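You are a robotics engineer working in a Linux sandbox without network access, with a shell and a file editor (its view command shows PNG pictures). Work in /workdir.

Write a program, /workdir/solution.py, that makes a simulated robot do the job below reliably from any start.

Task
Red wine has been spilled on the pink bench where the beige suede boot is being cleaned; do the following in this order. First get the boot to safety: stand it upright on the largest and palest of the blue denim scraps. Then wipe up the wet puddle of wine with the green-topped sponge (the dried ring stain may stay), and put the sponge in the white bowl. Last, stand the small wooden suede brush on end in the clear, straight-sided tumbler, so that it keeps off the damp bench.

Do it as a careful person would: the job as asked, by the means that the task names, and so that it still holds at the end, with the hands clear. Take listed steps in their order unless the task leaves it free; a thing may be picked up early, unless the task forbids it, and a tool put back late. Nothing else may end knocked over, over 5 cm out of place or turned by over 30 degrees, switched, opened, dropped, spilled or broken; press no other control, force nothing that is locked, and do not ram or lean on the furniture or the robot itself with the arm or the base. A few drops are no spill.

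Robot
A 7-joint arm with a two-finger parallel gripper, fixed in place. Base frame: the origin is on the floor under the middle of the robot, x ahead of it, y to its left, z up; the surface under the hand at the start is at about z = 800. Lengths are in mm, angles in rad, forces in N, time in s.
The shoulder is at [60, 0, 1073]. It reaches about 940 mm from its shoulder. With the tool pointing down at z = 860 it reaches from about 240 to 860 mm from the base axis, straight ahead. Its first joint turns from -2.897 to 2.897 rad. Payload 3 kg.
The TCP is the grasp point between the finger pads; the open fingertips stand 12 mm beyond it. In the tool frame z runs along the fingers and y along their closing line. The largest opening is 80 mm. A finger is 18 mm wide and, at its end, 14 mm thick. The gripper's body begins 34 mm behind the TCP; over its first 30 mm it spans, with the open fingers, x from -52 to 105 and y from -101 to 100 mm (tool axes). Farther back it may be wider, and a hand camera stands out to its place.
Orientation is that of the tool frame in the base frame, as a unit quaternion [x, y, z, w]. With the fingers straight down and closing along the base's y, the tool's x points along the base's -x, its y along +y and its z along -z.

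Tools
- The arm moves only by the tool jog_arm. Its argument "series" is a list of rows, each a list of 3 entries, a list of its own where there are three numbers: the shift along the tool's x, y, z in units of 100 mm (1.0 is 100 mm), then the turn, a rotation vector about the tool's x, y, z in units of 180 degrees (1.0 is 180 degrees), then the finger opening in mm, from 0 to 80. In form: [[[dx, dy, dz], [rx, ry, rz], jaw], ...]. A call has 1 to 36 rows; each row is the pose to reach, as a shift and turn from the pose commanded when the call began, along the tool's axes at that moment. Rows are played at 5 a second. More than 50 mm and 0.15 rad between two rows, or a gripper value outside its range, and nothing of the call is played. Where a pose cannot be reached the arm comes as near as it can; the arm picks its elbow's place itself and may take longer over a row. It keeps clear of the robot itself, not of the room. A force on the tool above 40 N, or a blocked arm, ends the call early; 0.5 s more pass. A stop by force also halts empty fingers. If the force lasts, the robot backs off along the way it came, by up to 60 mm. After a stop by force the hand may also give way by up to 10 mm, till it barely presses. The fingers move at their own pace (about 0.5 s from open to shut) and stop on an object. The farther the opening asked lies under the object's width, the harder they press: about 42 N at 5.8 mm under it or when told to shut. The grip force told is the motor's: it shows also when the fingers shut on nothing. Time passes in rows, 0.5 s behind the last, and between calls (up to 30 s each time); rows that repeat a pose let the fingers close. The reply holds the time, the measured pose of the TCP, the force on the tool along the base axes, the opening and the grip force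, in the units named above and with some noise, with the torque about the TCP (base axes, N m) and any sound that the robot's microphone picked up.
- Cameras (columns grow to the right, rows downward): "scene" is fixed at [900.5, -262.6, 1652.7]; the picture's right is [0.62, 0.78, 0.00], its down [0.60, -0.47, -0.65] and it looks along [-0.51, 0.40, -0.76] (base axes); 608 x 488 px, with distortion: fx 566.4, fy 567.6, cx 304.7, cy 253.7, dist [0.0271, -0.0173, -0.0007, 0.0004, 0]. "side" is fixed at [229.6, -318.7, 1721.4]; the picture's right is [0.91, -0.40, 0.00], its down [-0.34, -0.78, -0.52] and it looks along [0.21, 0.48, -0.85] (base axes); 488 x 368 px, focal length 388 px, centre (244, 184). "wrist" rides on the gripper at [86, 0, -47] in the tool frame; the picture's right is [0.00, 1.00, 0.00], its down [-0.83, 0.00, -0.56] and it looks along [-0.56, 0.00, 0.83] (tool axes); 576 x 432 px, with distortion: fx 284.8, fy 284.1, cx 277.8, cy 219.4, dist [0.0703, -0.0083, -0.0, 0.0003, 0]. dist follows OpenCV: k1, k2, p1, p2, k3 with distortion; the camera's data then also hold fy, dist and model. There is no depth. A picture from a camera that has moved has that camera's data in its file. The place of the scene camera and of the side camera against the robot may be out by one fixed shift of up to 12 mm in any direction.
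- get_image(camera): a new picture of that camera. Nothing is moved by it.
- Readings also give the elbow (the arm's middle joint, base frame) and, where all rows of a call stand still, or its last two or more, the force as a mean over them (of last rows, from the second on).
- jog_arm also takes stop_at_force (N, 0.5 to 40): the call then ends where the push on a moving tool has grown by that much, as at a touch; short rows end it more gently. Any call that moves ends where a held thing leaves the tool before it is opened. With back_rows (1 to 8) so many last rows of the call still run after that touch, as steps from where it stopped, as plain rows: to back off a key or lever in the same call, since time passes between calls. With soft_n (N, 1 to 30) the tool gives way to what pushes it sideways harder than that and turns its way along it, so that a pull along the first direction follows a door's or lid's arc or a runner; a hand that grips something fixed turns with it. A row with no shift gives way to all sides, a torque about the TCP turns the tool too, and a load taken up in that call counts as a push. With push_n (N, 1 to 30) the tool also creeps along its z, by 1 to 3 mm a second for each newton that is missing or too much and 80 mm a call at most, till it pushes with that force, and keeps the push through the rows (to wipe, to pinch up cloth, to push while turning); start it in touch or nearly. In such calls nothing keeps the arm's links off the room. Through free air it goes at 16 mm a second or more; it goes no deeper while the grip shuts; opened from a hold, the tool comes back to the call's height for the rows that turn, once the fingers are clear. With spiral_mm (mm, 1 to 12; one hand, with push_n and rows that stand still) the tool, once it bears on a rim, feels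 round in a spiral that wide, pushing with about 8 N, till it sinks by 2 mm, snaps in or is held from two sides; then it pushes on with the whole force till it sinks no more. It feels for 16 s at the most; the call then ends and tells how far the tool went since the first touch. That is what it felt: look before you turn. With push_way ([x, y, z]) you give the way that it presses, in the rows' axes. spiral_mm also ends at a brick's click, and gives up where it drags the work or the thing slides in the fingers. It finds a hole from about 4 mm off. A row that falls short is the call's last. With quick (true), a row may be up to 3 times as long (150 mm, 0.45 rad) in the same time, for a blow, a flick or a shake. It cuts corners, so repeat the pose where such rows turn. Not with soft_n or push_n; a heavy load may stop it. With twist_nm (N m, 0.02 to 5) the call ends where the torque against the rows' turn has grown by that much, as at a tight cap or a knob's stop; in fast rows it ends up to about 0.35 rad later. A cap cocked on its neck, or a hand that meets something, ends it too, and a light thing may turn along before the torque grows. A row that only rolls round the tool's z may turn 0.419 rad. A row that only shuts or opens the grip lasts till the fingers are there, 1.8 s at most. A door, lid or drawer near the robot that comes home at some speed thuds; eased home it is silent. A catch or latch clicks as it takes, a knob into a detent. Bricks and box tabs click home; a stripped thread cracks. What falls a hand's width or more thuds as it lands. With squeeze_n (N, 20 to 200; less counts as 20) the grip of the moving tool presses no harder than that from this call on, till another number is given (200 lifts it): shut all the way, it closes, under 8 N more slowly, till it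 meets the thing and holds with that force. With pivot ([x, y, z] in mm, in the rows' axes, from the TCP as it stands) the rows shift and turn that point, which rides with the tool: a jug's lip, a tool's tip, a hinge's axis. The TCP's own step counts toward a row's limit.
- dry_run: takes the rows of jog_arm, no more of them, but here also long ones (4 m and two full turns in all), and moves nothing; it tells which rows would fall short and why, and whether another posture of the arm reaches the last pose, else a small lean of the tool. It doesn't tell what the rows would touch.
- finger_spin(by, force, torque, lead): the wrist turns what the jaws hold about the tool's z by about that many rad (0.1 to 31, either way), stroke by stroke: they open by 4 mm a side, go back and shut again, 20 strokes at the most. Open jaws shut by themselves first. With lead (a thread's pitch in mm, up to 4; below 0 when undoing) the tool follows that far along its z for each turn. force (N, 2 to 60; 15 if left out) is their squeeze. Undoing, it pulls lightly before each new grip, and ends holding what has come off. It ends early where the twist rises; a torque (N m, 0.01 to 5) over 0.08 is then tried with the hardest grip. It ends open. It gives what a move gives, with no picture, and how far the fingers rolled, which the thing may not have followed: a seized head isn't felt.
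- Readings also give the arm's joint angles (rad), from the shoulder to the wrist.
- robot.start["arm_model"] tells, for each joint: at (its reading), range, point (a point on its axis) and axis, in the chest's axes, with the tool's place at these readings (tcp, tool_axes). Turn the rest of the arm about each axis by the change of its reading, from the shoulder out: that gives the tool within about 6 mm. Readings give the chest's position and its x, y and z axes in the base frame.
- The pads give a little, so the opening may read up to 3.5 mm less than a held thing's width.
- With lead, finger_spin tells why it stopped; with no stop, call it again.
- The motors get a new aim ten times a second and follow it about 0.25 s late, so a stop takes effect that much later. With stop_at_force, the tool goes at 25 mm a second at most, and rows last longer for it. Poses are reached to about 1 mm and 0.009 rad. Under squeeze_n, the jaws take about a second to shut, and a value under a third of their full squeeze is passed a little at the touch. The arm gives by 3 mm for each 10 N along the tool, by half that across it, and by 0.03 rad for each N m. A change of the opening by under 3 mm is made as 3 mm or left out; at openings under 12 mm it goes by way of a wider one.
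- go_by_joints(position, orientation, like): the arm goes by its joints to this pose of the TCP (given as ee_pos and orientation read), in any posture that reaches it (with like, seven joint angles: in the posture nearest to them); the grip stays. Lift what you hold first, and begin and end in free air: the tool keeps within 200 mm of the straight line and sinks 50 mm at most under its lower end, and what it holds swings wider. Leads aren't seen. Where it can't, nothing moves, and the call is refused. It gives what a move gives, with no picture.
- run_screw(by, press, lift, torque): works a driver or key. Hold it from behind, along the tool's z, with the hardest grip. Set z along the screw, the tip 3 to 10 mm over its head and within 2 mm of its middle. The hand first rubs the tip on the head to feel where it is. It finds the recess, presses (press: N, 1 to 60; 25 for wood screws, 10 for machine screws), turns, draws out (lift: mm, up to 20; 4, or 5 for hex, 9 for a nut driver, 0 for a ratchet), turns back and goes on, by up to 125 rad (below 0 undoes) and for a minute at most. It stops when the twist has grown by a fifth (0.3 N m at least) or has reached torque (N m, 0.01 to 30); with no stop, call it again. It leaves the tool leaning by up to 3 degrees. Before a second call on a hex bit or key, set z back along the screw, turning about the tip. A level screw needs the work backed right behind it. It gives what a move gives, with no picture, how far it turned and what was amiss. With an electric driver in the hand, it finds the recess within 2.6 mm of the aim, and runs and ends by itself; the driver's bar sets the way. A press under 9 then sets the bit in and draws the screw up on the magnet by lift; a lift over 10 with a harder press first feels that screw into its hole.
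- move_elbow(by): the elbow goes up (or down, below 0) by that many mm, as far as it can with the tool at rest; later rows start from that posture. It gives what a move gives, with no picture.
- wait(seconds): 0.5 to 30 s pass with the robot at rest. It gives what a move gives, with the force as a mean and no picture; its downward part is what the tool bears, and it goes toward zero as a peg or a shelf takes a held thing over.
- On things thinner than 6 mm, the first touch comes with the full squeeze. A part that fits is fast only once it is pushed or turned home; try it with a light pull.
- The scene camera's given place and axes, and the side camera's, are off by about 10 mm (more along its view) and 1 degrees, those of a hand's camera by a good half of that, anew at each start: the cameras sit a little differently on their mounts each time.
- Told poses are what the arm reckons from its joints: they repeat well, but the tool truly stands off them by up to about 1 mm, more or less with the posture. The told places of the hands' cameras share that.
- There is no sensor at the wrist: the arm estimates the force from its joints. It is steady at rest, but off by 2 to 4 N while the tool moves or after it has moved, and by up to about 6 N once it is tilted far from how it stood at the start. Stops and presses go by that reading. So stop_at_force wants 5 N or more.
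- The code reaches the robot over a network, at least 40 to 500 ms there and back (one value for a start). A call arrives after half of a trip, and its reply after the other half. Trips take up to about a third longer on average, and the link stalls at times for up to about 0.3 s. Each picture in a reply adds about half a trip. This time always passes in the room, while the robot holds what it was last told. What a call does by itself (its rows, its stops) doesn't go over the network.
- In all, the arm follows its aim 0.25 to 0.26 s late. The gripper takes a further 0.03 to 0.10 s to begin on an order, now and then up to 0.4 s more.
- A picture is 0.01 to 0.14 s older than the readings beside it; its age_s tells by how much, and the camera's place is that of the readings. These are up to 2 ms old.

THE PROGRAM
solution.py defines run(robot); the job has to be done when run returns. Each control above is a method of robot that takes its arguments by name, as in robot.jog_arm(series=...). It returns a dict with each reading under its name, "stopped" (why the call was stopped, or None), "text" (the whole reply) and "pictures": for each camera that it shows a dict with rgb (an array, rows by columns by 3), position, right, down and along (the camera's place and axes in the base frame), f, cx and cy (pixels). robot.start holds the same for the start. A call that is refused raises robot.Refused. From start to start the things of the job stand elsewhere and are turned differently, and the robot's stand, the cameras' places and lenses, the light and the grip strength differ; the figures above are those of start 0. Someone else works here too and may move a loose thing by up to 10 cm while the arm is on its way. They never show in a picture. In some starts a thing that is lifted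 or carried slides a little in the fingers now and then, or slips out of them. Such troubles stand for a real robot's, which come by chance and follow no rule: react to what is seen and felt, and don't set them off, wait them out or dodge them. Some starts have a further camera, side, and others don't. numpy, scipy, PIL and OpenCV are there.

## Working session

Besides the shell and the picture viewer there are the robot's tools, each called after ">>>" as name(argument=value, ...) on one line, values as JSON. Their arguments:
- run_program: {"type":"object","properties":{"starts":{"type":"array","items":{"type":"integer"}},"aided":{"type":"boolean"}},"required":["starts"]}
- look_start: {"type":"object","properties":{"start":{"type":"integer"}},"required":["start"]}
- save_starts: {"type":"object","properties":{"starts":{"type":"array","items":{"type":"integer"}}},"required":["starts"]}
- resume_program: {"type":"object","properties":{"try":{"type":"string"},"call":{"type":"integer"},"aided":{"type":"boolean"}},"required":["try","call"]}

Start 0 reads:
time_s: 0.0
ee_pos: [408.9, 169.9, 1217.0]
orientation: [0.0, 1.0, 0.0, 0.0]
force: [0.0, 0.0, 0.0]
wrist_torque: [0.0, 0.0, 0.0]
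grip_width: 80.1
grasp_force: 0.0
joint angles: [0.37, -0.538, 0.063, 2.224, 0.031, 1.456, 0.421]
elbow: [-27.0, -28.1, 1386.9]
chest position: [-0.1, -0.1, 1072.9]
chest axes: [[1.0, 0.0, 0.0], [0.0, 1.0, 0.0], [0.0, 0.0, 1.0]]
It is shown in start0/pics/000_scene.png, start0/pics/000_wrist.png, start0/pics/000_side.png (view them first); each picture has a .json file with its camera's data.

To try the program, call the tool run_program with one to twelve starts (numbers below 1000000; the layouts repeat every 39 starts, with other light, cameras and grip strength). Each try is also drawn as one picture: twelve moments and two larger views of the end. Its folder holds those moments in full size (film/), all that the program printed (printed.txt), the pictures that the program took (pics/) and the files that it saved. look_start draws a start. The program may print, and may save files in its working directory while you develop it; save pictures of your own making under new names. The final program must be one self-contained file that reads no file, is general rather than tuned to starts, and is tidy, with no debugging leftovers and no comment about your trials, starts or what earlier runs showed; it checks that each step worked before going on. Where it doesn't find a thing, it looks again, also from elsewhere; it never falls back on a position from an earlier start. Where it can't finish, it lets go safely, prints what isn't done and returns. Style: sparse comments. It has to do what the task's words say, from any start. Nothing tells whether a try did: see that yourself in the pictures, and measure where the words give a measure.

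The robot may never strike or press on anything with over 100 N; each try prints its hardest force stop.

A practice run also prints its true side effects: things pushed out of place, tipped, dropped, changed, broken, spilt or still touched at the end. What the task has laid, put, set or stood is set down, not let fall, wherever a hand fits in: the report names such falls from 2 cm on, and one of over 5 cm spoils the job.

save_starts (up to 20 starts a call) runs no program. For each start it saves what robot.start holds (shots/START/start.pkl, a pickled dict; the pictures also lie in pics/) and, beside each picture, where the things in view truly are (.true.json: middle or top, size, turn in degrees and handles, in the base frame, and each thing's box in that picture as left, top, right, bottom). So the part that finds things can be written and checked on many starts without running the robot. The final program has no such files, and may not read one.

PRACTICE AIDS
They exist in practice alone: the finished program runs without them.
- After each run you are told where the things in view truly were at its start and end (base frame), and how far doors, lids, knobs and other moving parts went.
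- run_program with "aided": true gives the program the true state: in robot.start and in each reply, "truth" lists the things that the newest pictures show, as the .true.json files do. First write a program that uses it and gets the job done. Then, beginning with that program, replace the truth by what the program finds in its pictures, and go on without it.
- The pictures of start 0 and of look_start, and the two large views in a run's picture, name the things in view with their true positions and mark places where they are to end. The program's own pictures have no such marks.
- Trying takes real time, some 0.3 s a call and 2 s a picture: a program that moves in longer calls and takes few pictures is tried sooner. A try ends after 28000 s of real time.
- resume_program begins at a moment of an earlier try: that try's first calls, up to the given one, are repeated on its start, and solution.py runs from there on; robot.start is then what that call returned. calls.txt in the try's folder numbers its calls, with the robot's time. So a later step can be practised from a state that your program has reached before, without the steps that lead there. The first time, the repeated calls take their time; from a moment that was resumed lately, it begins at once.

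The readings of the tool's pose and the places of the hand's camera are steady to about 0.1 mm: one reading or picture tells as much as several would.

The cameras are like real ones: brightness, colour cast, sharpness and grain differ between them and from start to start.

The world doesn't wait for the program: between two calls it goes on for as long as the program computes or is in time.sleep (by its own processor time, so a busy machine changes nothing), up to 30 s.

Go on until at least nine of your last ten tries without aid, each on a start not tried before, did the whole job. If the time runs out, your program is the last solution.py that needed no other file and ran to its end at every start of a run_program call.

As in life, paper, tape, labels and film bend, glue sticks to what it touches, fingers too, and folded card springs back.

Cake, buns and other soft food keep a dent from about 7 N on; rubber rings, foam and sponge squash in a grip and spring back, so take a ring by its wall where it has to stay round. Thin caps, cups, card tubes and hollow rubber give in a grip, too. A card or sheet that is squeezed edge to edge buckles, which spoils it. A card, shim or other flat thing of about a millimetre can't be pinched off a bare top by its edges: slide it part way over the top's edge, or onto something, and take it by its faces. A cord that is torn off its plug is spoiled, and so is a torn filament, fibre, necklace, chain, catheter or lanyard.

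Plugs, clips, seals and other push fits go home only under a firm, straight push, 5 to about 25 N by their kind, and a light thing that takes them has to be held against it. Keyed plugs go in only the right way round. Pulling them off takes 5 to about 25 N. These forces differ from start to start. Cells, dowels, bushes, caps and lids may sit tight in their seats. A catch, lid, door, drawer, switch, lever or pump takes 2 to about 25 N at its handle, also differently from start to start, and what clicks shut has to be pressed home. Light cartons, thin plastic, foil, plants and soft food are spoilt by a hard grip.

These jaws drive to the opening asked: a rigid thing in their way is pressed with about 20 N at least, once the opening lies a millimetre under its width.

```bash
cd /workdir; ls -laR . | head -50; for f in start0/pics/*.json; do echo $f; cat $f; echo; done; nproc; free -g; python3 -c "import cv2, scipy, numpy; print(cv2.__version__, scipy.__version__, numpy.__version__)"; pip list 2>/dev/null
```

```text
.:
total 16
drwxr-xr-x  4 agent agent 4096 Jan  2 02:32 .
drwxr-xr-x 22 root  root  4096 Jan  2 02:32 ..
drwxr-xr-x  2 agent agent 4096 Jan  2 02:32 pics
drwxr-xr-x  3 agent agent 4096 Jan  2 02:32 start0

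./pics:
total 8
drwxr-xr-x 2 agent agent 4096 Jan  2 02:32 .
drwxr-xr-x 4 agent agent 4096 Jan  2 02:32 ..

./start0:
total 12
drwxr-xr-x 3 agent agent 4096 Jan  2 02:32 .
drwxr-xr-x 4 agent agent 4096 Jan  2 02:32 ..
drwxr-xr-x 2 agent agent 4096 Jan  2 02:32 pics

./start0/pics:
total 1112
drwxr-xr-x 2 agent agent   4096 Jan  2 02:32 .
drwxr-xr-x 3 agent agent   4096 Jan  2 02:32 ..
-rw-r--r-- 1 agent agent    275 Jan  1  1970 000_scene.json
-rw-r--r-- 1 agent agent 439108 Jan  1  1970 000_scene.png
-rw-r--r-- 1 agent agent    197 Jan  1  1970 000_side.json
-rw-r--r-- 1 agent agent 317190 Jan  1  1970 000_side.png
-rw-r--r-- 1 agent agent    270 Jan  1  1970 000_wrist.json
-rw-r--r-- 1 agent agent 353938 Jan  1  1970 000_wrist.png
start0/pics/000_scene.json
{"position": [900.5, -262.6, 1652.7], "right": [0.6197, 0.7849, 0.0], "down": [0.5958, -0.4704, -0.6509], "along": [-0.5109, 0.4034, -0.7591], "f": 566.4, "cx": 304.7, "cy": 253.7, "fy": 567.6, "dist": [0.0271, -0.0173, -0.0007, 0.0004, 0], "model": "radial", "age_s": 0.114}
start0/pics/000_side.json
{"position": [229.6, -318.7, 1721.4], "right": [0.9148, -0.4038, 0.0], "down": [-0.3444, -0.7803, -0.5221], "along": [0.2108, 0.4776, -0.8529], "f": 387.8, "cx": 244.0, "cy": 184.0, "age_s": 0.119}
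start0/pics/000_wrist.json
{"position": [322.0, 169.3, 1265.5], "right": [-0.0007, 1.0, -0.0004], "down": [0.8268, 0.0008, 0.5624], "along": [0.5624, 0.0001, -0.8268], "f": 284.8, "cx": 277.8, "cy": 219.4, "fy": 284.1, "dist": [0.0703, -0.0083, -0.0, 0.0003, 0], "model": "radial", "age_s": 0.089}
2
               total        used        free      shared  buff/cache   available
Mem:               3           0           3           0           0           3
Swap:              0           0           0
4.12.0 1.16.1 2.3.5
```

View /workdir/start0/pics/000_scene.png

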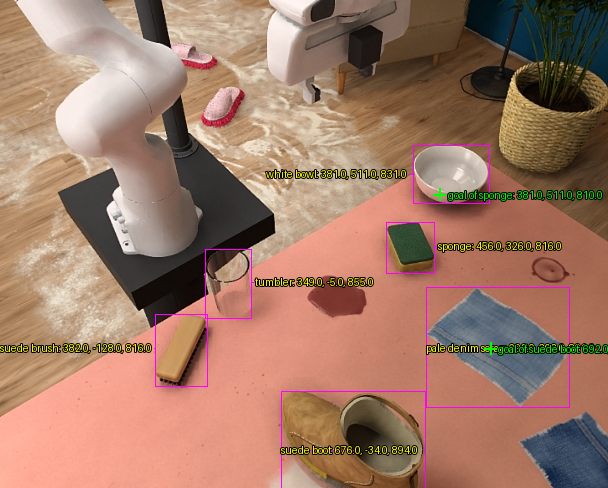

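View /workdir/start0/pics/000_wrist.png

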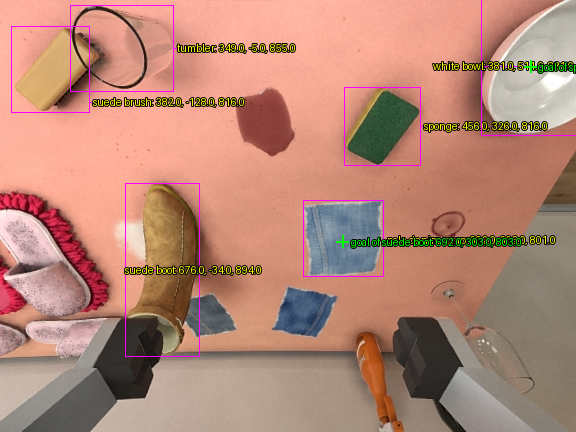

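View /workdir/start0/pics/000_side.png

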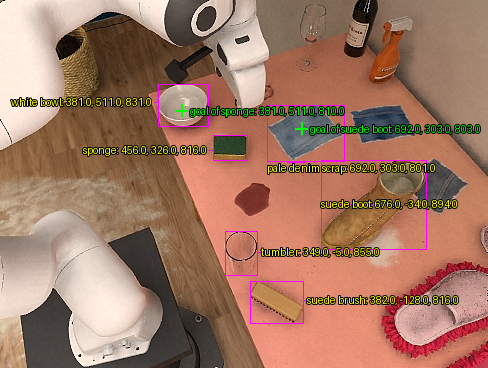

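>>> save_starts(starts=[0,1,2,3,4,5,6,7,8,9,10,11,12,13,14,15,16,17,18,19])

```text
shots/0: start.pkl, pics/000_scene.true.json, pics/000_wrist.true.json, pics/000_side.true.json
shots/1: start.pkl, pics/000_scene.true.json, pics/000_wrist.true.json, pics/000_side.true.json
shots/2: start.pkl, pics/000_scene.true.json, pics/000_wrist.true.json, pics/000_side.true.json
shots/3: start.pkl, pics/000_scene.true.json, pics/000_wrist.true.json, pics/000_side.true.json
shots/4: start.pkl, pics/000_scene.true.json, pics/000_wrist.true.json, pics/000_side.true.json
shots/5: start.pkl, pics/000_scene.true.json, pics/000_wrist.true.json, pics/000_side.true.json
shots/6: start.pkl, pics/000_scene.true.json, pics/000_wrist.true.json, pics/000_side.true.json
shots/7: start.pkl, pics/000_scene.true.json, pics/000_wrist.true.json, pics/000_side.true.json
shots/8: start.pkl, pics/000_scene.true.json, pics/000_wrist.true.json, pics/000_side.true.json
shots/9: start.pkl, pics/000_scene.true.json, pics/000_wrist.true.json, pics/000_side.true.json
shots/10: start.pkl, pics/000_scene.true.json, pics/000_wrist.true.json, pics/000_side.true.json
shots/11: start.pkl, pics/000_scene.true.json, pics/000_wrist.true.json, pics/000_side.true.json
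shots/12: start.pkl, pics/000_scene.true.json, pics/000_wrist.true.json, pics/000_side.true.json
shots/13: start.pkl, pics/000_scene.true.json, pics/000_wrist.true.json, pics/000_side.true.json
shots/14: start.pkl, pics/000_scene.true.json, pics/000_wrist.true.json, pics/000_side.true.json
shots/15: start.pkl, pics/000_scene.true.json, pics/000_wrist.true.json, pics/000_side.true.json
shots/16: start.pkl, pics/000_scene.true.json, pics/000_wrist.true.json, pics/000_side.true.json
shots/17: start.pkl, pics/000_scene.true.json, pics/000_wrist.true.json, pics/000_side.true.json
shots/18: start.pkl, pics/000_scene.true.json, pics/000_wrist.true.json, pics/000_side.true.json
shots/19: start.pkl, pics/000_scene.true.json, pics/000_wrist.true.json, pics/000_side.true.json
```

```bash
cd /workdir; ls -R shots/0; cat shots/0/pics/000_scene.true.json; echo; cat shots/0/pics/000_wrist.true.json; echo; python3 -c "
import pickle
s=pickle.load(open('shots/0/start.pkl','rb'))
for k,v in s.items():
    if k=='pictures':
        for c,p in v.items(): print(c,{a:(b if a!='rgb' else b.shape) for a,b in p.items()})
    else: print(k,v)
"; python3 --version; python3 -c "import matplotlib" ; python3 -c "import sklearn"; python3 -c "import torch"; python3 -c "import mujoco"; which gcc g++ cc
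```

```text
shots/0:
pics
start.pkl

shots/0/pics:
000_scene.json
000_scene.png
000_scene.true.json
000_side.json
000_side.png
000_side.true.json
000_wrist.json
000_wrist.png
000_wrist.true.json
{"time_s": 0.0, "things": [{"name": "suede boot", "centre": [676.0, -34.0, 894.0], "size": [240.0, 89.0, 189.0], "yaw": -176.0, "tilt": 0, "foot_top_z": [799.0, 989.0], "box": [281, 391, 425, 509]}, {"name": "pale denim scrap", "centre": [692.0, 303.0, 801.0], "corners": [[778.0, 384.0, 801.0], [592.0, 364.0, 801.0], [605.0, 216.0, 801.0], [791.0, 236.0, 802.0]], "top_z": 803.0, "own_corners": [[605.0, 216.0, 801.0], [791.0, 236.0, 802.0], [778.0, 384.0, 801.0], [592.0, 364.0, 801.0]], "lies_open": 1.0, "box": [426, 287, 569, 407]}, {"name": "sponge", "centre": [456.0, 326.0, 816.0], "corners": [[429.0, 373.0, 817.0], [403.0, 319.0, 803.0], [483.0, 279.0, 803.0], [509.0, 333.0, 803.0]], "top_z": 832.0, "box": [386, 222, 434, 273]}, {"name": "white bowl", "centre": [381.0, 511.0, 831.0], "size": [150.0, 146.0, 61.0], "yaw": 94.0, "tilt": 0, "foot_top_z": [800.0, 861.0], "box": [413, 145, 489, 203]}, {"name": "suede brush", "centre": [382.0, -128.0, 816.0], "size": [120.0, 40.0, 33.0], "yaw": 126.0, "tilt": 0, "foot_top_z": [800.0, 833.0], "box": [155, 314, 207, 386]}, {"name": "tumbler", "centre": [349.0, -5.0, 855.0], "size": [72.0, 70.0, 110.0], "yaw": 108.0, "tilt": 0, "foot_top_z": [800.0, 910.0], "box": [205, 249, 251, 318]}]}
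{"time_s": 0.0, "things": [{"name": "suede boot", "centre": [676.0, -34.0, 894.0], "size": [240.0, 89.0, 189.0], "yaw": -176.0, "tilt": 0, "foot_top_z": [799.0, 989.0], "box": [125, 183, 199, 356]}, {"name": "pale denim scrap", "centre": [692.0, 303.0, 801.0], "corners": [[778.0, 384.0, 801.0], [592.0, 364.0, 801.0], [605.0, 216.0, 801.0], [791.0, 236.0, 802.0]], "top_z": 803.0, "own_corners": [[605.0, 216.0, 801.0], [791.0, 236.0, 802.0], [778.0, 384.0, 801.0], [592.0, 364.0, 801.0]], "lies_open": 1.0, "box": [303, 200, 383, 276]}, {"name": "sponge", "centre": [456.0, 326.0, 816.0], "corners": [[429.0, 373.0, 817.0], [403.0, 319.0, 803.0], [483.0, 279.0, 803.0], [509.0, 333.0, 803.0]], "top_z": 832.0, "box": [344, 87, 420, 165]}, {"name": "white bowl", "centre": [381.0, 511.0, 831.0], "size": [150.0, 146.0, 61.0], "yaw": 94.0, "tilt": 0, "foot_top_z": [800.0, 861.0], "box": [481, -8, 586, 135]}, {"name": "suede brush", "centre": [382.0, -128.0, 816.0], "size": [120.0, 40.0, 33.0], "yaw": 126.0, "tilt": 0, "foot_top_z": [800.0, 833.0], "box": [11, 26, 89, 112]}, {"name": "tumbler", "centre": [349.0, -5.0, 855.0], "size": [72.0, 70.0, 110.0], "yaw": 108.0, "tilt": 0, "foot_top_z": [800.0, 910.0], "box": [70, 5, 173, 91]}]}
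stopped None
text time_s: 0.0
ee_pos: [408.9, 169.9, 1217.0]
orientation: [0.0, 1.0, 0.0, 0.0]
force: [0.0, 0.0, 0.0]
wrist_torque: [0.0, 0.0, 0.0]
grip_width: 80.1
grasp_force: 0.0
joint angles: [0.37, -0.538, 0.063, 2.224, 0.031, 1.456, 0.421]
elbow: [-27.0, -28.1, 1386.9]
chest position: [-0.1, -0.1, 1072.9]
chest axes: [[1.0, 0.0, 0.0], [0.0, 1.0, 0.0], [0.0, 0.0, 1.0]]
time_s 0.0
ee_pos [408.9, 169.9, 1217.0]
orientation [0.0, 1.0, 0.0, 0.0]
force [0.0, 0.0, 0.0]
wrist_torque [0.0, 0.0, 0.0]
grip_width 80.1
grasp_force 0.0
joint angles [0.37, -0.538, 0.063, 2.224, 0.031, 1.456, 0.421]
elbow [-27.0, -28.1, 1386.9]
chest position [-0.1, -0.1, 1072.9]
chest axes [[1.0, 0.0, 0.0], [0.0, 1.0, 0.0], [0.0, 0.0, 1.0]]
scene {'position': array([ 900.5, -262.6, 1652.7]), 'right': array([0.6197, 0.7849, 0.    ]), 'down': array([ 0.5958, -0.4704, -0.6509]), 'along': array([-0.5109,  0.4034, -0.7591]), 'f': 566.4, 'cx': 304.7, 'cy': 253.7, 'fy': 567.6, 'dist': array([ 0.0271, -0.0173, -0.0007,  0.0004,  0.    ]), 'model': 'radial', 'age_s': 0.114, 'rgb': (488, 608, 3)}
wrist {'position': array([ 322. ,  169.3, 1265.5]), 'right': array([-7.e-04,  1.e+00, -4.e-04]), 'down': array([8.268e-01, 8.000e-04, 5.624e-01]), 'along': array([ 5.624e-01,  1.000e-04, -8.268e-01]), 'f': 284.8, 'cx': 277.8, 'cy': 219.4, 'fy': 284.1, 'dist': array([ 0.0703, -0.0083, -0.    ,  0.0003,  0.    ]), 'model': 'radial', 'age_s': 0.089, 'rgb': (432, 576, 3)}
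side {'position': array([ 229.6, -318.7, 1721.4]), 'right': array([ 0.9148, -0.4038,  0.    ]), 'down': array([-0.3444, -0.7803, -0.5221]), 'along': array([ 0.2108,  0.4776, -0.8529]), 'f': 387.8, 'cx': 244.0, 'cy': 184.0, 'age_s': 0.119, 'rgb': (368, 488, 3)}
arm_model {'at': [0.37088, -0.53826, 0.06283, 2.22407, 0.03211, 1.45508, 0.42115], 'range': [[-2.86234, 2.86234], [-1.72788, 1.72788], [-2.86234, 2.86234], [0.10472, 3.03687], [-2.86234, 2.86234], [-0.57596, 3.12414], [-3.64774, 2.07694]], 'point': [[60.0, 0.0, 0.0], [60.0, 0.0, 0.0], [-91.0, -58.7, 271.3], [-27.0, -28.3, 313.5], [328.8, 134.0, 351.1], [328.8, 134.0, 351.1], [409.1, 169.9, 244.0]], 'axis': [[0.0, 0.0, 1.0], [-0.3624, 0.932, 0.0], [-0.4778, -0.1858, 0.8586], [-0.4119, 0.9107, -0.0322], [0.9066, 0.406, -0.1156], [-0.4087, 0.9127, -0.0004], [0.0, -0.0004, -1.0]], 'slides': [False, False, False, False, False, False, False], 'tcp': [409.1, 169.9, 144.0], 'tool_axes': [[-1.0, 0.0002, 0.0], [0.0002, 1.0, -0.0004], [0.0, -0.0004, -1.0]]}
Python 3.13.15Traceback (most recent call last):
  File "<string>", line 1, in <module>
    import matplotlib
ModuleNotFoundError: No module named 'matplotlib'
Traceback (most recent call last):
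  File "<string>", line 1, in <module>
    import sklearn
ModuleNotFoundError: No module named 'sklearn'
Traceback (most recent call last):
  File "<string>", line 1, in <module>
    import torch
ModuleNotFoundError: No module named 'torch'
which: no gcc in (/usr/local/sbin:/usr/local/bin:/usr/sbin:/usr/bin:/sbin:/bin)
which: no g++ in (/usr/local/sbin:/usr/local/bin:/usr/sbin:/usr/bin:/sbin:/bin)
which: no cc in (/usr/local/sbin:/usr/local/bin:/usr/sbin:/usr/bin:/sbin:/bin)
```

```bash
cd /workdir; mkdir -p dev view; cat > dev/montage.py <<'E'
import sys, pickle, cv2, numpy as np
def montage(ims, cols, labels=None, scale=1.0):
    ims=[cv2.resize(i,None,fx=scale,fy=scale,interpolation=cv2.INTER_AREA if scale<1 else cv2.INTER_CUBIC) if scale!=1 else i.copy() for i in ims]
    ims=[cv2.cvtColor(i,cv2.COLOR_GRAY2BGR) if i.ndim==2 else i for i in ims]
    h=max(i.shape[0] for i in ims); w=max(i.shape[1] for i in ims)
    rows=(len(ims)+cols-1)//cols
    out=np.zeros((rows*h,cols*w,3),np.uint8)
    for k,i in enumerate(ims):
        r,c=divmod(k,cols)
        out[r*h:r*h+i.shape[0],c*w:c*w+i.shape[1]]=i
        if labels: cv2.putText(out,str(labels[k]),(c*w+4,r*h+18),0,0.6,(0,255,255),2)
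    return out
if __name__=='__main__':
    cam=sys.argv[1]; ids=[int(x) for x in sys.argv[3:]]
    ims=[]
    for s in ids:
        st=pickle.load(open(f'shots/{s}/start.pkl','rb'))
        ims.append(st['pictures'][cam]['rgb'][:,:,::-1].copy())
    cv2.imwrite(sys.argv[2],montage(ims,3,ids))
E
python3 dev/montage.py wrist view/w1.png 1 2 3 4 5 6 7 8 9; python3 dev/montage.py scene view/s1.png 1 2 3 4 5 6 7 8 9
python3 - <<'E'
import json,pickle,glob
for s in range(20):
    st=pickle.load(open(f'shots/{s}/start.pkl','rb'))
    T={}
    for f in glob.glob(f'shots/{s}/pics/*.true.json'):
        for t in json.load(open(f))['things']: T[t['name']]=t
    print(s,st['ee_pos'],st['orientation'],list(st['pictures']),st['chest position'], st['pictures']['scene']['position'])
    for n,t in T.items(): print('    ',n,t['centre'],t.get('size'),t.get('yaw'),t.get('foot_top_z'),t.get('top_z'))
E
```

```text
0 [408.9, 169.9, 1217.0] [0.0, 1.0, 0.0, 0.0] ['scene', 'wrist', 'side'] [-0.1, -0.1, 1072.9] [ 900.5 -262.6 1652.7]
     suede boot [676.0, -34.0, 894.0] [240.0, 89.0, 189.0] -176.0 [799.0, 989.0] None
     pale denim scrap [692.0, 303.0, 801.0] None None None 803.0
     sponge [456.0, 326.0, 816.0] None None None 832.0
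     white bowl [381.0, 511.0, 831.0] [150.0, 146.0, 61.0] 94.0 [800.0, 861.0] None
     suede brush [382.0, -128.0, 816.0] [120.0, 40.0, 33.0] 126.0 [800.0, 833.0] None
     tumbler [349.0, -5.0, 855.0] [72.0, 70.0, 110.0] 108.0 [800.0, 910.0] None
1 [323.9, 274.7, 1139.6] [0.001, 1.0, 0.001, -0.001] ['scene', 'wrist', 'side'] [0.2, -0.1, 1073.0] [ 749.5  677.  1684.3]
     suede boot [675.0, -105.0, 894.0] [240.0, 89.0, 189.0] -113.0 [799.0, 989.0] None
     pale denim scrap [642.0, 203.0, 801.0] None None None 803.0
     sponge [304.0, 336.0, 816.0] None None None 832.0
     white bowl [499.0, 438.0, 831.0] [150.0, 146.0, 61.0] -111.0 [800.0, 861.0] None
     suede brush [506.0, -18.0, 816.0] [120.0, 40.0, 33.0] -80.0 [800.0, 833.0] None
     tumbler [495.0, -215.0, 855.0] [72.0, 70.0, 110.0] -52.0 [800.0, 910.0] None
2 [176.3, 518.3, 1175.8] [0.0, 1.0, -0.001, 0.0] ['scene', 'wrist', 'side'] [-0.1, -0.1, 1073.0] [ 914.6  438.9 1684. ]
     suede boot [413.0, 519.0, 894.0] [240.0, 89.0, 189.0] -147.0 [799.0, 989.0] None
     pale denim scrap [311.0, 668.0, 801.0] None None None 803.0
     sponge [95.0, 484.0, 816.0] None None None 832.0
     white bowl [135.0, 783.0, 831.0] [150.0, 146.0, 61.0] -147.0 [800.0, 861.0] None
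     suede brush [457.0, 123.0, 816.0] [120.0, 40.0, 33.0] -176.0 [800.0, 833.0] None
     tumbler [474.0, 276.0, 855.0] [72.0, 70.0, 110.0] -167.0 [800.0, 910.0] None
3 [261.9, 309.0, 1228.9] [0.0, 1.0, 0.0, 0.0] ['scene', 'wrist', 'side'] [-0.1, 0.1, 1073.0] [ 589.9  681.7 1699. ]
     suede boot [670.0, -63.0, 894.0] [240.0, 89.0, 189.0] -108.0 [799.0, 989.0] None
     pale denim scrap [642.0, 253.0, 801.0] None None None 803.0
     sponge [485.0, 194.0, 816.0] None None None 832.0
     white bowl [347.0, 415.0, 831.0] [150.0, 146.0, 61.0] -132.0 [800.0, 861.0] None
     suede brush [414.0, -217.0, 816.0] [120.0, 40.0, 33.0] 59.0 [800.0, 833.0] None
     tumbler [306.0, -119.0, 855.0] [72.0, 70.0, 110.0] -179.0 [800.0, 910.0] None
4 [335.9, 261.7, 1228.2] [0.0, 1.0, 0.0, -0.001] ['scene', 'wrist', 'side'] [0.1, 0.0, 1073.0] [ 516.8 -389.7 1777.6]
     suede boot [696.0, 23.0, 894.0] [240.0, 89.0, 189.0] 24.0 [799.0, 989.0] None
     pale denim scrap [692.0, 303.0, 801.0] None None None 803.0
     sponge [353.0, 253.0, 816.0] None None None 832.0
     white bowl [407.0, 520.0, 831.0] [150.0, 146.0, 61.0] 99.0 [800.0, 861.0] None
     suede brush [463.0, -259.0, 816.0] [120.0, 40.0, 33.0] 112.0 [800.0, 833.0] None
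     tumbler [353.0, -81.0, 855.0] [72.0, 70.0, 110.0] 100.0 [800.0, 910.0] None
5 [477.1, 87.7, 1166.7] [0.0, 1.0, 0.0, 0.0] ['scene', 'wrist', 'side'] [0.1, 0.0, 1073.1] [ 980.8 -576.2 1863.3]
     suede boot [789.0, -75.0, 894.0] [240.0, 89.0, 189.0] -95.0 [799.0, 989.0] None
     pale denim scrap [742.0, 303.0, 801.0] None None None 803.0
     sponge [550.0, 275.0, 816.0] None None None 832.0
     white bowl [521.0, 594.0, 831.0] [150.0, 146.0, 61.0] -5.0 [800.0, 861.0] None
     suede brush [396.0, 37.0, 816.0] [120.0, 40.0, 33.0] -168.0 [800.0, 833.0] None
     tumbler [611.0, 46.0, 855.0] [72.0, 70.0, 110.0] -122.0 [800.0, 910.0] None
6 [206.4, 423.0, 1149.9] [0.0, 1.0, 0.0, 0.0] ['scene', 'wrist', 'side'] [0.2, 0.1, 1073.1] [ 883.1   63.1 1723. ]
     suede boot [608.0, 505.0, 894.0] [240.0, 89.0, 189.0] 154.0 [799.0, 989.0] None
     pale denim scrap [381.0, 668.0, 801.0] None None None 803.0
     sponge [270.0, 521.0, 816.0] None None None 832.0
     white bowl [21.0, 615.0, 831.0] [150.0, 146.0, 61.0] 97.0 [800.0, 861.0] None
     suede brush [435.0, 419.0, 816.0] [120.0, 40.0, 33.0] -22.0 [800.0, 833.0] None
     tumbler [474.0, 88.0, 855.0] [72.0, 70.0, 110.0] 123.0 [800.0, 910.0] None
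7 [106.1, 371.8, 1213.1] [0.0, 1.0, 0.0, 0.0] ['scene', 'wrist', 'side'] [0.0, -0.2, 1072.7] [  53.2 1164.4 1539.1]
     suede boot [595.0, 479.0, 894.0] [240.0, 89.0, 189.0] 48.0 [799.0, 989.0] None
     pale denim scrap [346.0, 704.0, 801.0] None None None 803.0
     sponge [154.0, 568.0, 816.0] None None None 832.0
     white bowl [37.0, 689.0, 831.0] [150.0, 146.0, 61.0] 53.0 [800.0, 861.0] None
     suede brush [581.0, 178.0, 816.0] [120.0, 40.0, 33.0] -44.0 [800.0, 833.0] None
     tumbler [450.0, 305.0, 855.0] [72.0, 70.0, 110.0] -136.0 [800.0, 910.0] None
8 [341.3, -159.2, 1191.5] [0.0, 1.0, 0.0, 0.0] ['scene', 'wrist', 'side'] [0.2, -0.1, 1073.2] [ 840.3 -308.  1707.3]
     suede boot [638.0, -27.0, 894.0] [240.0, 89.0, 189.0] 176.0 [799.0, 989.0] None
     pale denim scrap [642.0, 303.0, 801.0] None None None 803.0
     sponge [390.0, 342.0, 816.0] None None None 832.0
     white bowl [465.0, 530.0, 831.0] [150.0, 146.0, 61.0] 160.0 [800.0, 861.0] None
     suede brush [382.0, -249.0, 816.0] [120.0, 40.0, 33.0] 155.0 [800.0, 833.0] None
     tumbler [301.0, -102.0, 855.0] [72.0, 70.0, 110.0] 93.0 [800.0, 910.0] None
9 [351.8, -195.4, 1130.1] [-0.001, 1.0, 0.0, -0.001] ['scene', 'wrist', 'side'] [0.1, 0.0, 1073.1] [  34.5 -864.7 1505.3]
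     suede boot [441.0, -506.0, 894.0] [240.0, 89.0, 189.0] 24.0 [799.0, 989.0] None
     pale denim scrap [633.0, -275.0, 801.0] None None None 803.0
     sponge [708.0, -174.0, 816.0] None None None 832.0
     white bowl [639.0, 106.0, 831.0] [150.0, 146.0, 61.0] -46.0 [800.0, 861.0] None
     suede brush [164.0, -484.0, 816.0] [120.0, 40.0, 33.0] -112.0 [800.0, 833.0] None
     tumbler [303.0, -319.0, 855.0] [72.0, 70.0, 110.0] 148.0 [800.0, 910.0] None
10 [492.2, -45.8, 1164.8] [0.0, 1.0, 0.0, 0.0] ['scene', 'wrist', 'side'] [-0.1, 0.0, 1072.9] [ 117.6  986.  1911.1]
     suede boot [791.0, 187.0, 894.0] [240.0, 89.0, 189.0] 45.0 [799.0, 989.0] None
     pale denim scrap [664.0, 456.0, 801.0] None None None 803.0
     sponge [545.0, 329.0, 816.0] None None None 832.0
     white bowl [376.0, 484.0, 831.0] [150.0, 146.0, 61.0] 120.0 [800.0, 861.0] None
     suede brush [802.0, -178.0, 816.0] [120.0, 40.0, 33.0] -58.0 [800.0, 833.0] None
     tumbler [624.0, -10.0, 855.0] [72.0, 70.0, 110.0] 25.0 [800.0, 910.0] None
11 [337.8, 380.3, 1166.3] [0.0, 1.0, 0.0, 0.0] ['scene', 'wrist', 'side'] [0.0, 0.1, 1073.1] [ 539.1 -534.5 1503.4]
     suede boot [571.0, -88.0, 894.0] [240.0, 89.0, 189.0] -58.0 [799.0, 989.0] None
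     pale denim scrap [642.0, 253.0, 801.0] None None None 803.0
     sponge [304.0, 264.0, 816.0] None None None 832.0
     white bowl [439.0, 458.0, 831.0] [150.0, 146.0, 61.0] 62.0 [800.0, 861.0] None
     suede brush [353.0, -159.0, 816.0] [120.0, 40.0, 33.0] 157.0 [800.0, 833.0] None
     tumbler [330.0, -45.0, 855.0] [72.0, 70.0, 110.0] 139.0 [800.0, 910.0] None
12 [259.4, 384.5, 1166.0] [0.0, 1.0, 0.0, 0.0] ['scene', 'wrist', 'side'] [-0.1, -0.0, 1072.9] [ 595.8 -622.5 1590.7]
     suede boot [731.0, -3.0, 894.0] [240.0, 89.0, 189.0] 52.0 [799.0, 989.0] None
     pale denim scrap [692.0, 303.0, 801.0] None None None 803.0
     sponge [343.0, 194.0, 816.0] None None None 832.0
     white bowl [398.0, 569.0, 831.0] [150.0, 146.0, 61.0] 117.0 [800.0, 861.0] None
     suede brush [496.0, 28.0, 816.0] [120.0, 40.0, 33.0] 131.0 [800.0, 833.0] None
     tumbler [421.0, -186.0, 855.0] [72.0, 70.0, 110.0] -159.0 [800.0, 910.0] None
13 [429.8, 69.4, 1214.7] [-0.001, 1.0, 0.0, 0.0] ['scene', 'wrist', 'side'] [0.1, 0.1, 1073.1] [-340.5  492.9 1666.3]
     suede boot [579.0, 347.0, 894.0] [240.0, 89.0, 189.0] 4.0 [799.0, 989.0] None
     pale denim scrap [311.0, 598.0, 801.0] None None None 803.0
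     sponge [78.0, 375.0, 816.0] None None None 832.0
     white bowl [53.0, 588.0, 831.0] [150.0, 146.0, 61.0] -52.0 [800.0, 861.0] None
     suede brush [556.0, 37.0, 816.0] [120.0, 40.0, 33.0] -74.0 [800.0, 833.0] None
     tumbler [333.0, 71.0, 855.0] [72.0, 70.0, 110.0] -102.0 [800.0, 910.0] None
14 [388.6, 138.4, 1126.7] [0.001, 1.0, 0.0, -0.001] ['scene', 'wrist', 'side'] [-0.2, -0.1, 1073.1] [ 971.6   81.3 1518.3]
     suede boot [605.0, 451.0, 894.0] [240.0, 89.0, 189.0] 27.0 [799.0, 989.0] None
     pale denim scrap [311.0, 739.0, 801.0] None None None 803.0
     sponge [171.0, 567.0, 816.0] None None None 832.0
     white bowl [6.0, 778.0, 831.0] [150.0, 146.0, 61.0] 54.0 [800.0, 861.0] None
     suede brush [562.0, 185.0, 816.0] [120.0, 40.0, 33.0] -90.0 [800.0, 833.0] None
     tumbler [351.0, 501.0, 855.0] [72.0, 70.0, 110.0] -57.0 [800.0, 910.0] None
15 [441.3, 228.4, 1164.5] [0.001, 1.0, 0.0, 0.0] ['scene', 'wrist', 'side'] [-0.2, -0.0, 1073.0] [-363.  1187.3 1863.3]
     suede boot [501.0, 348.0, 894.0] [240.0, 89.0, 189.0] 79.0 [799.0, 989.0] None
     pale denim scrap [311.0, 668.0, 801.0] None None None 803.0
     sponge [178.0, 552.0, 816.0] None None None 832.0
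     white bowl [111.0, 762.0, 831.0] [150.0, 146.0, 61.0] -151.0 [800.0, 861.0] None
     suede brush [279.0, 225.0, 816.0] [120.0, 40.0, 33.0] -4.0 [800.0, 833.0] None
     tumbler [553.0, 138.0, 855.0] [72.0, 70.0, 110.0] -41.0 [800.0, 910.0] None
16 [55.1, 516.6, 1175.8] [0.0, 1.0, 0.0, 0.0] ['scene', 'wrist', 'side'] [0.1, -0.0, 1072.9] [ 896.6  204.7 1757.1]
     suede boot [565.0, 381.0, 894.0] [240.0, 89.0, 189.0] -174.0 [799.0, 989.0] None
     pale denim scrap [275.0, 633.0, 801.0] None None None 803.0
     sponge [74.0, 408.0, 816.0] None None None 832.0
     white bowl [2.0, 651.0, 831.0] [150.0, 146.0, 61.0] -134.0 [800.0, 861.0] None
     suede brush [434.0, 261.0, 816.0] [120.0, 40.0, 33.0] 120.0 [800.0, 833.0] None
     tumbler [421.0, 16.0, 855.0] [72.0, 70.0, 110.0] -115.0 [800.0, 910.0] None
17 [-37.9, 483.7, 1221.8] [-0.002, 1.0, 0.0, 0.0] ['scene', 'wrist', 'side'] [-0.0, 0.1, 1073.0] [ 448.4 -409.1 1577. ]
     suede boot [562.0, 370.0, 894.0] [240.0, 89.0, 189.0] 42.0 [799.0, 989.0] None
     pale denim scrap [311.0, 668.0, 801.0] None None None 803.0
     sponge [150.0, 518.0, 816.0] None None None 832.0
     white bowl [144.0, 820.0, 831.0] [150.0, 146.0, 61.0] 94.0 [800.0, 861.0] None
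     suede brush [494.0, 37.0, 816.0] [120.0, 40.0, 33.0] 110.0 [800.0, 833.0] None
     tumbler [533.0, 170.0, 855.0] [72.0, 70.0, 110.0] 133.0 [800.0, 910.0] None
18 [361.9, 346.3, 1194.9] [0.0, 1.0, 0.0, 0.0] ['scene', 'wrist', 'side'] [0.1, -0.0, 1073.0] [ 755.3  135.1 1819.7]
     suede boot [519.0, 474.0, 894.0] [240.0, 89.0, 189.0] 128.0 [799.0, 989.0] None
     pale denim scrap [311.0, 739.0, 801.0] None None None 803.0
     sponge [224.0, 592.0, 816.0] None None None 832.0
     white bowl [38.0, 785.0, 831.0] [150.0, 146.0, 61.0] -177.0 [800.0, 861.0] None
     suede brush [572.0, 129.0, 816.0] [120.0, 40.0, 33.0] -88.0 [800.0, 833.0] None
     tumbler [346.0, 240.0, 855.0] [72.0, 70.0, 110.0] 55.0 [800.0, 910.0] None
19 [507.0, -56.6, 1229.4] [0.0, 1.0, 0.0, 0.0] ['scene', 'wrist', 'side'] [0.1, -0.1, 1073.0] [ 753.1  666.5 1721.2]
     suede boot [691.0, -53.0, 894.0] [240.0, 89.0, 189.0] -166.0 [799.0, 989.0] None
     pale denim scrap [692.0, 253.0, 801.0] None None None 803.0
     sponge [560.0, 107.0, 816.0] None None None 832.0
     white bowl [446.0, 490.0, 831.0] [150.0, 146.0, 61.0] -69.0 [800.0, 861.0] None
     suede brush [436.0, -351.0, 816.0] [120.0, 40.0, 33.0] -172.0 [800.0, 833.0] None
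     tumbler [336.0, -43.0, 855.0] [72.0, 70.0, 110.0] 37.0 [800.0, 910.0] None
```

View /workdir/view/w1.png

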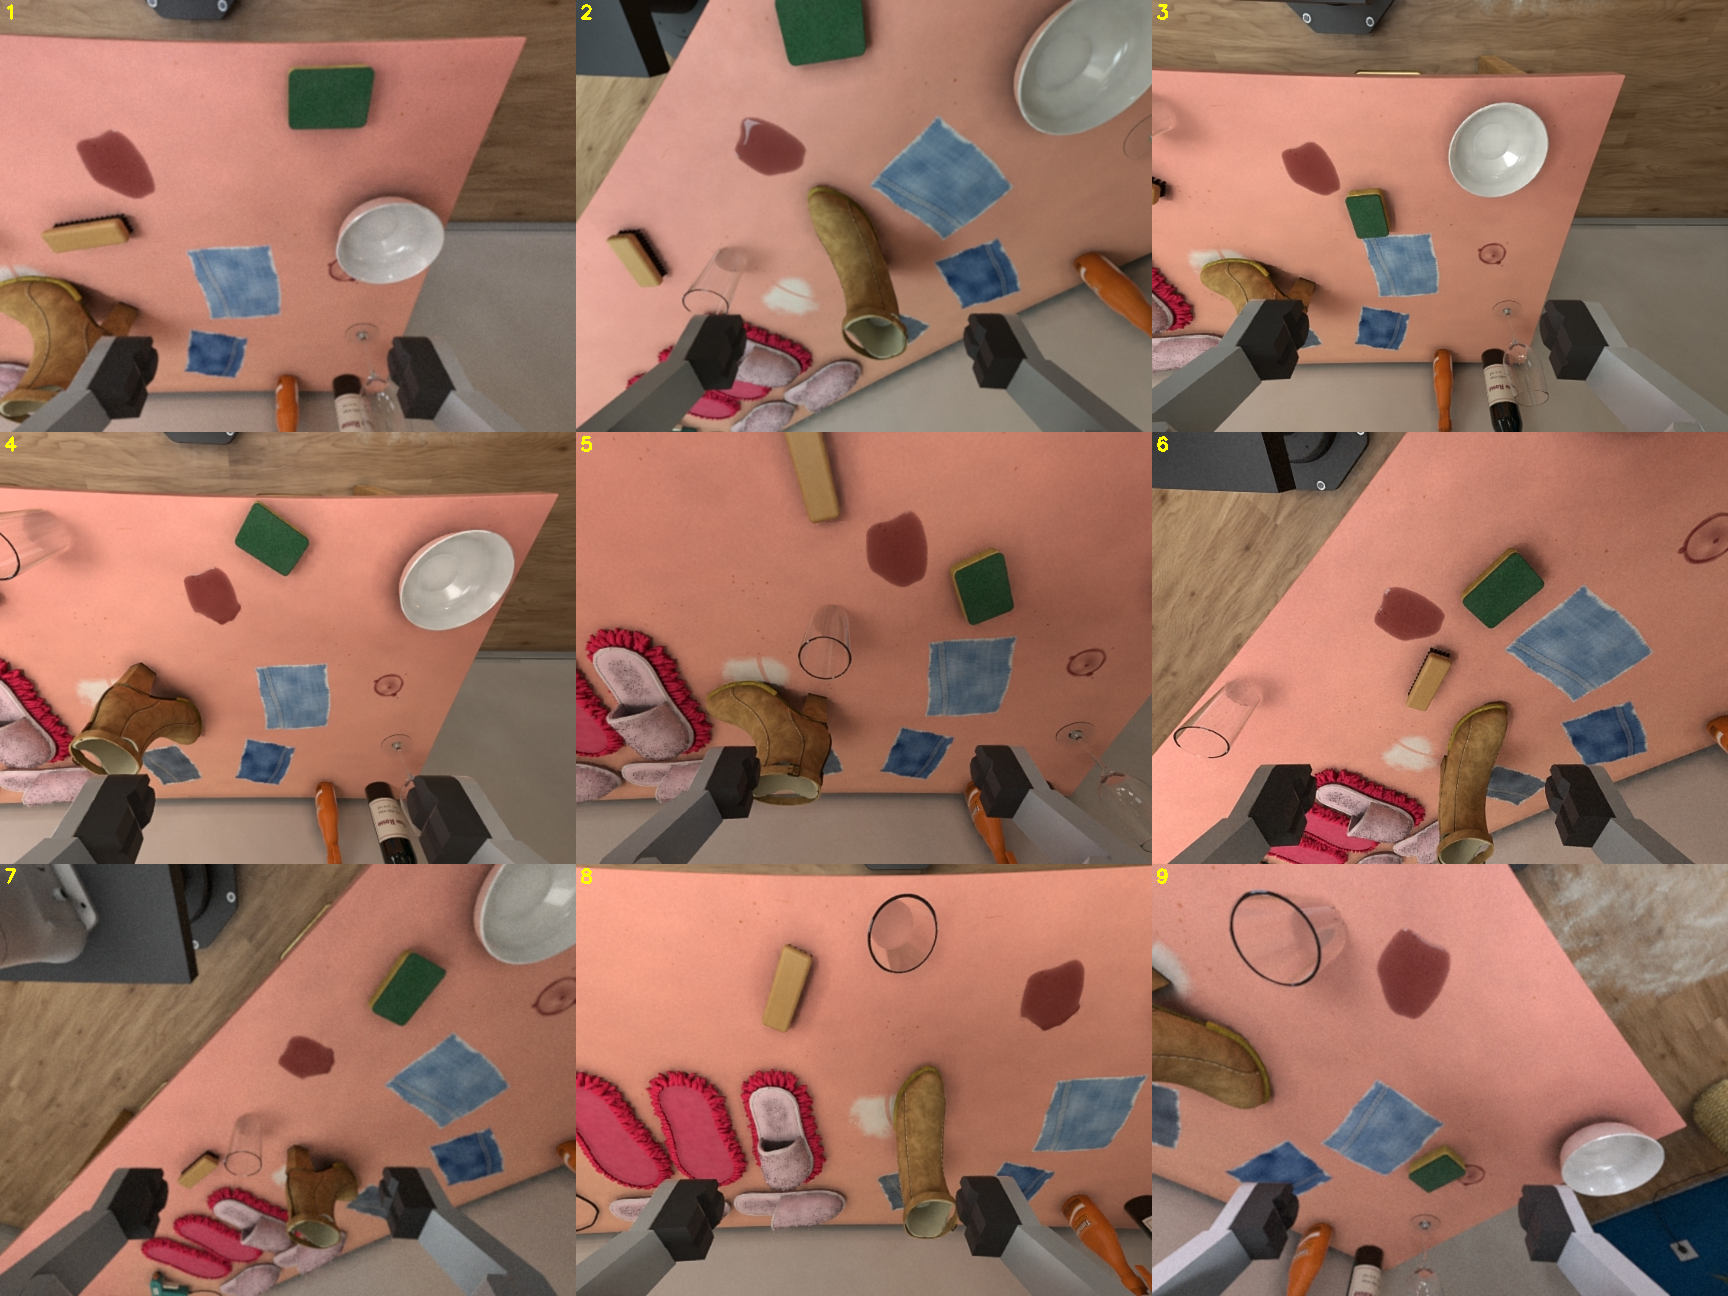

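View /workdir/view/s1.png

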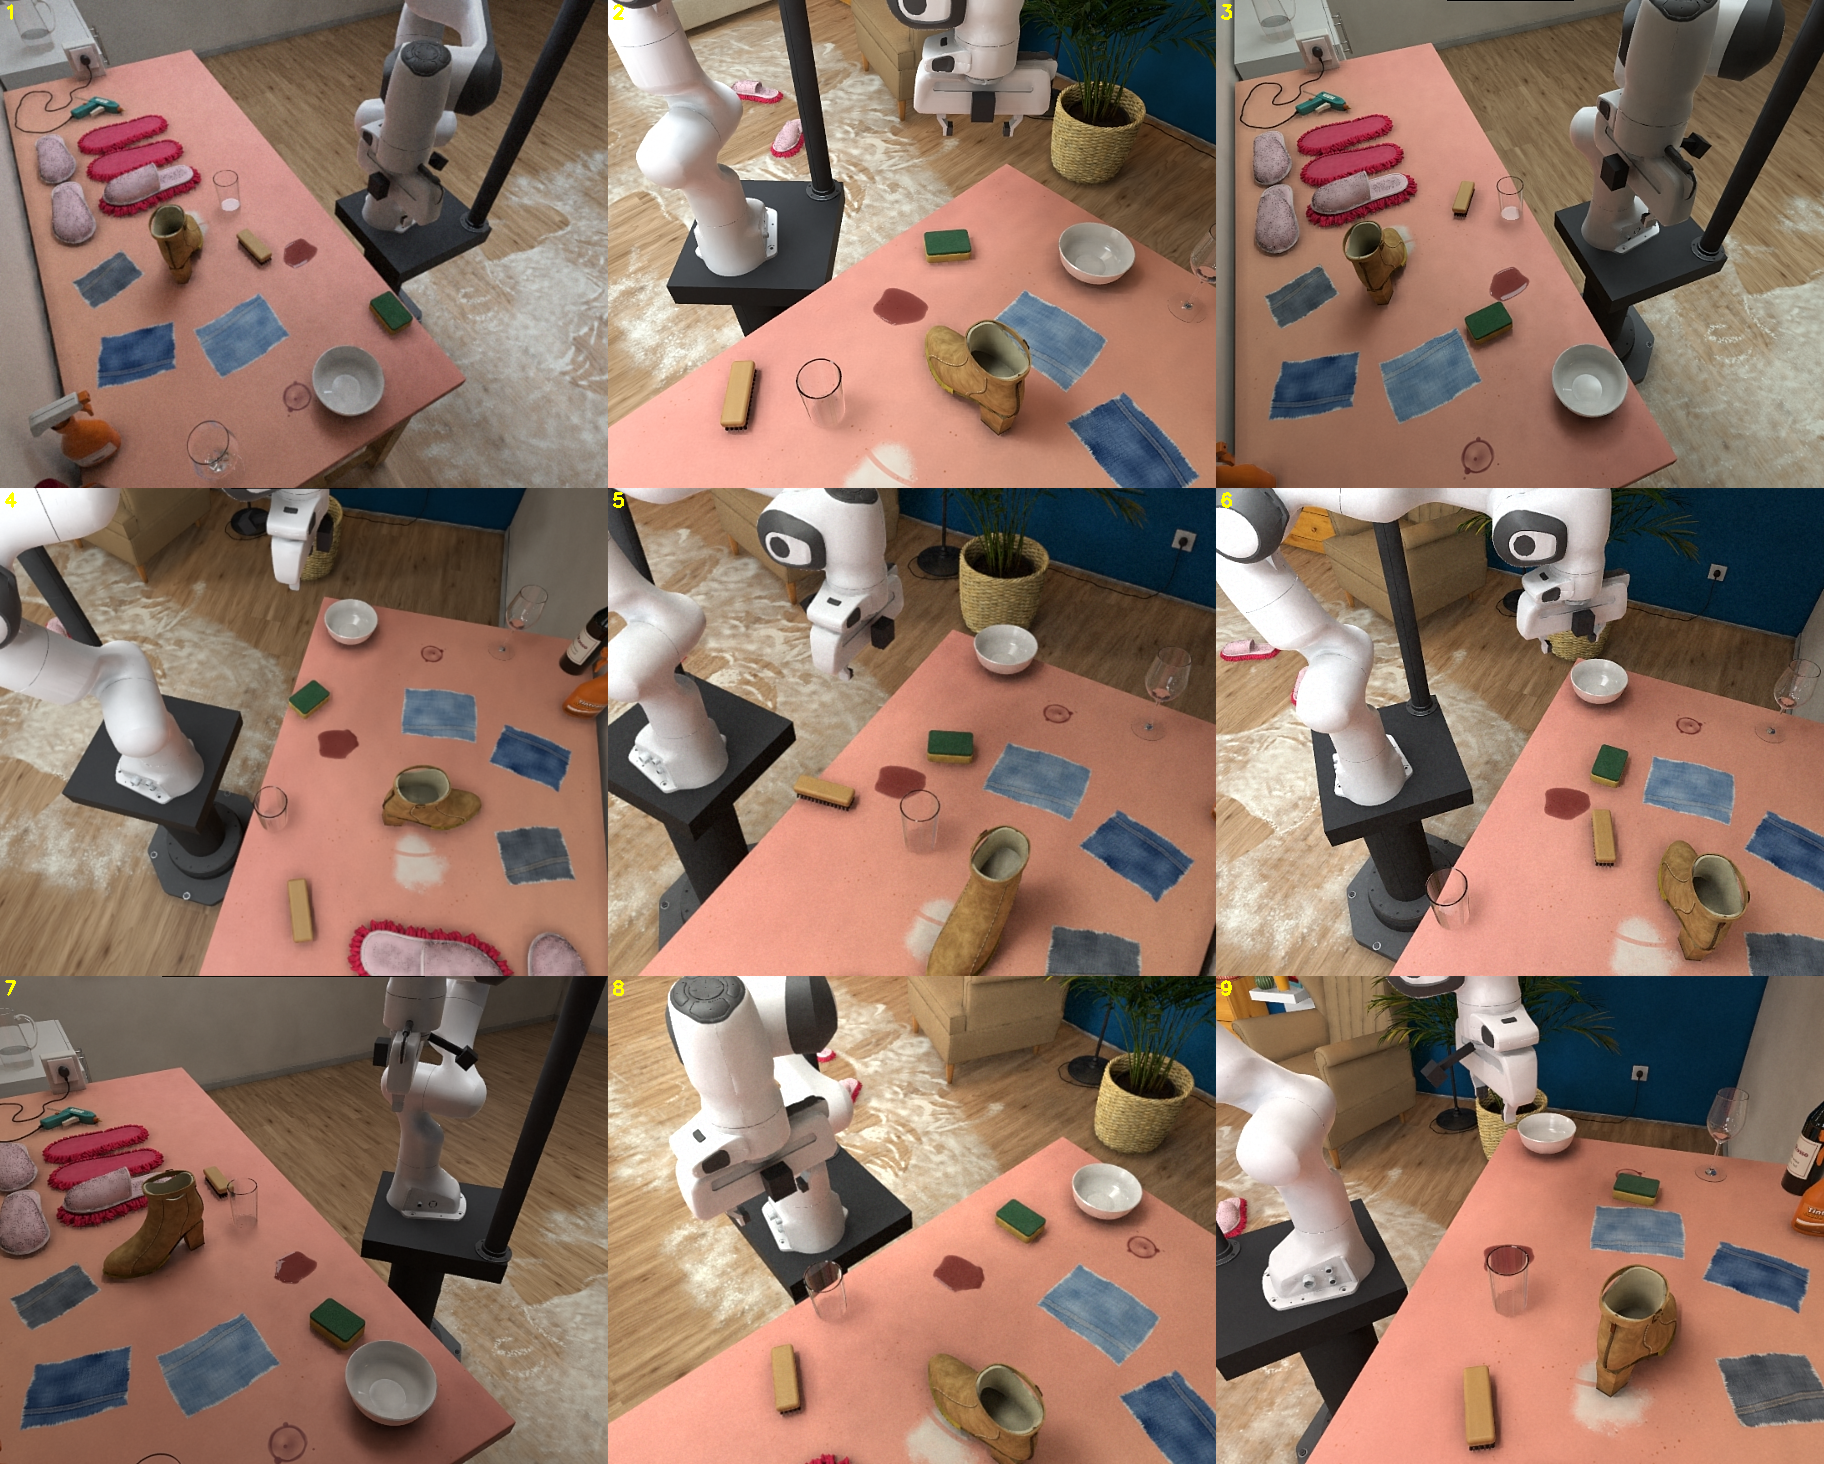

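>>> save_starts(starts=[20,21,22,23,24,25,26,27,28,29,30,31,32,33,34,35,36,37,38])

```text
shots/20: start.pkl, pics/000_scene.true.json, pics/000_wrist.true.json, pics/000_side.true.json
shots/21: start.pkl, pics/000_scene.true.json, pics/000_wrist.true.json, pics/000_side.true.json
shots/22: start.pkl, pics/000_scene.true.json, pics/000_wrist.true.json, pics/000_side.true.json
shots/23: start.pkl, pics/000_scene.true.json, pics/000_wrist.true.json, pics/000_side.true.json
shots/24: start.pkl, pics/000_scene.true.json, pics/000_wrist.true.json, pics/000_side.true.json
shots/25: start.pkl, pics/000_scene.true.json, pics/000_wrist.true.json, pics/000_side.true.json
shots/26: start.pkl, pics/000_scene.true.json, pics/000_wrist.true.json, pics/000_side.true.json
shots/27: start.pkl, pics/000_scene.true.json, pics/000_wrist.true.json, pics/000_side.true.json
shots/28: start.pkl, pics/000_scene.true.json, pics/000_wrist.true.json, pics/000_side.true.json
shots/29: start.pkl, pics/000_scene.true.json, pics/000_wrist.true.json, pics/000_side.true.json
shots/30: start.pkl, pics/000_scene.true.json, pics/000_wrist.true.json, pics/000_side.true.json
shots/31: start.pkl, pics/000_scene.true.json, pics/000_wrist.true.json, pics/000_side.true.json
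shots/32: start.pkl, pics/000_scene.true.json, pics/000_wrist.true.json, pics/000_side.true.json
shots/33: start.pkl, pics/000_scene.true.json, pics/000_wrist.true.json, pics/000_side.true.json
shots/34: start.pkl, pics/000_scene.true.json, pics/000_wrist.true.json, pics/000_side.true.json
shots/35: start.pkl, pics/000_scene.true.json, pics/000_wrist.true.json, pics/000_side.true.json
shots/36: start.pkl, pics/000_scene.true.json, pics/000_wrist.true.json, pics/000_side.true.json
shots/37: start.pkl, pics/000_scene.true.json, pics/000_wrist.true.json, pics/000_side.true.json
shots/38: start.pkl, pics/000_scene.true.json, pics/000_wrist.true.json, pics/000_side.true.json
```

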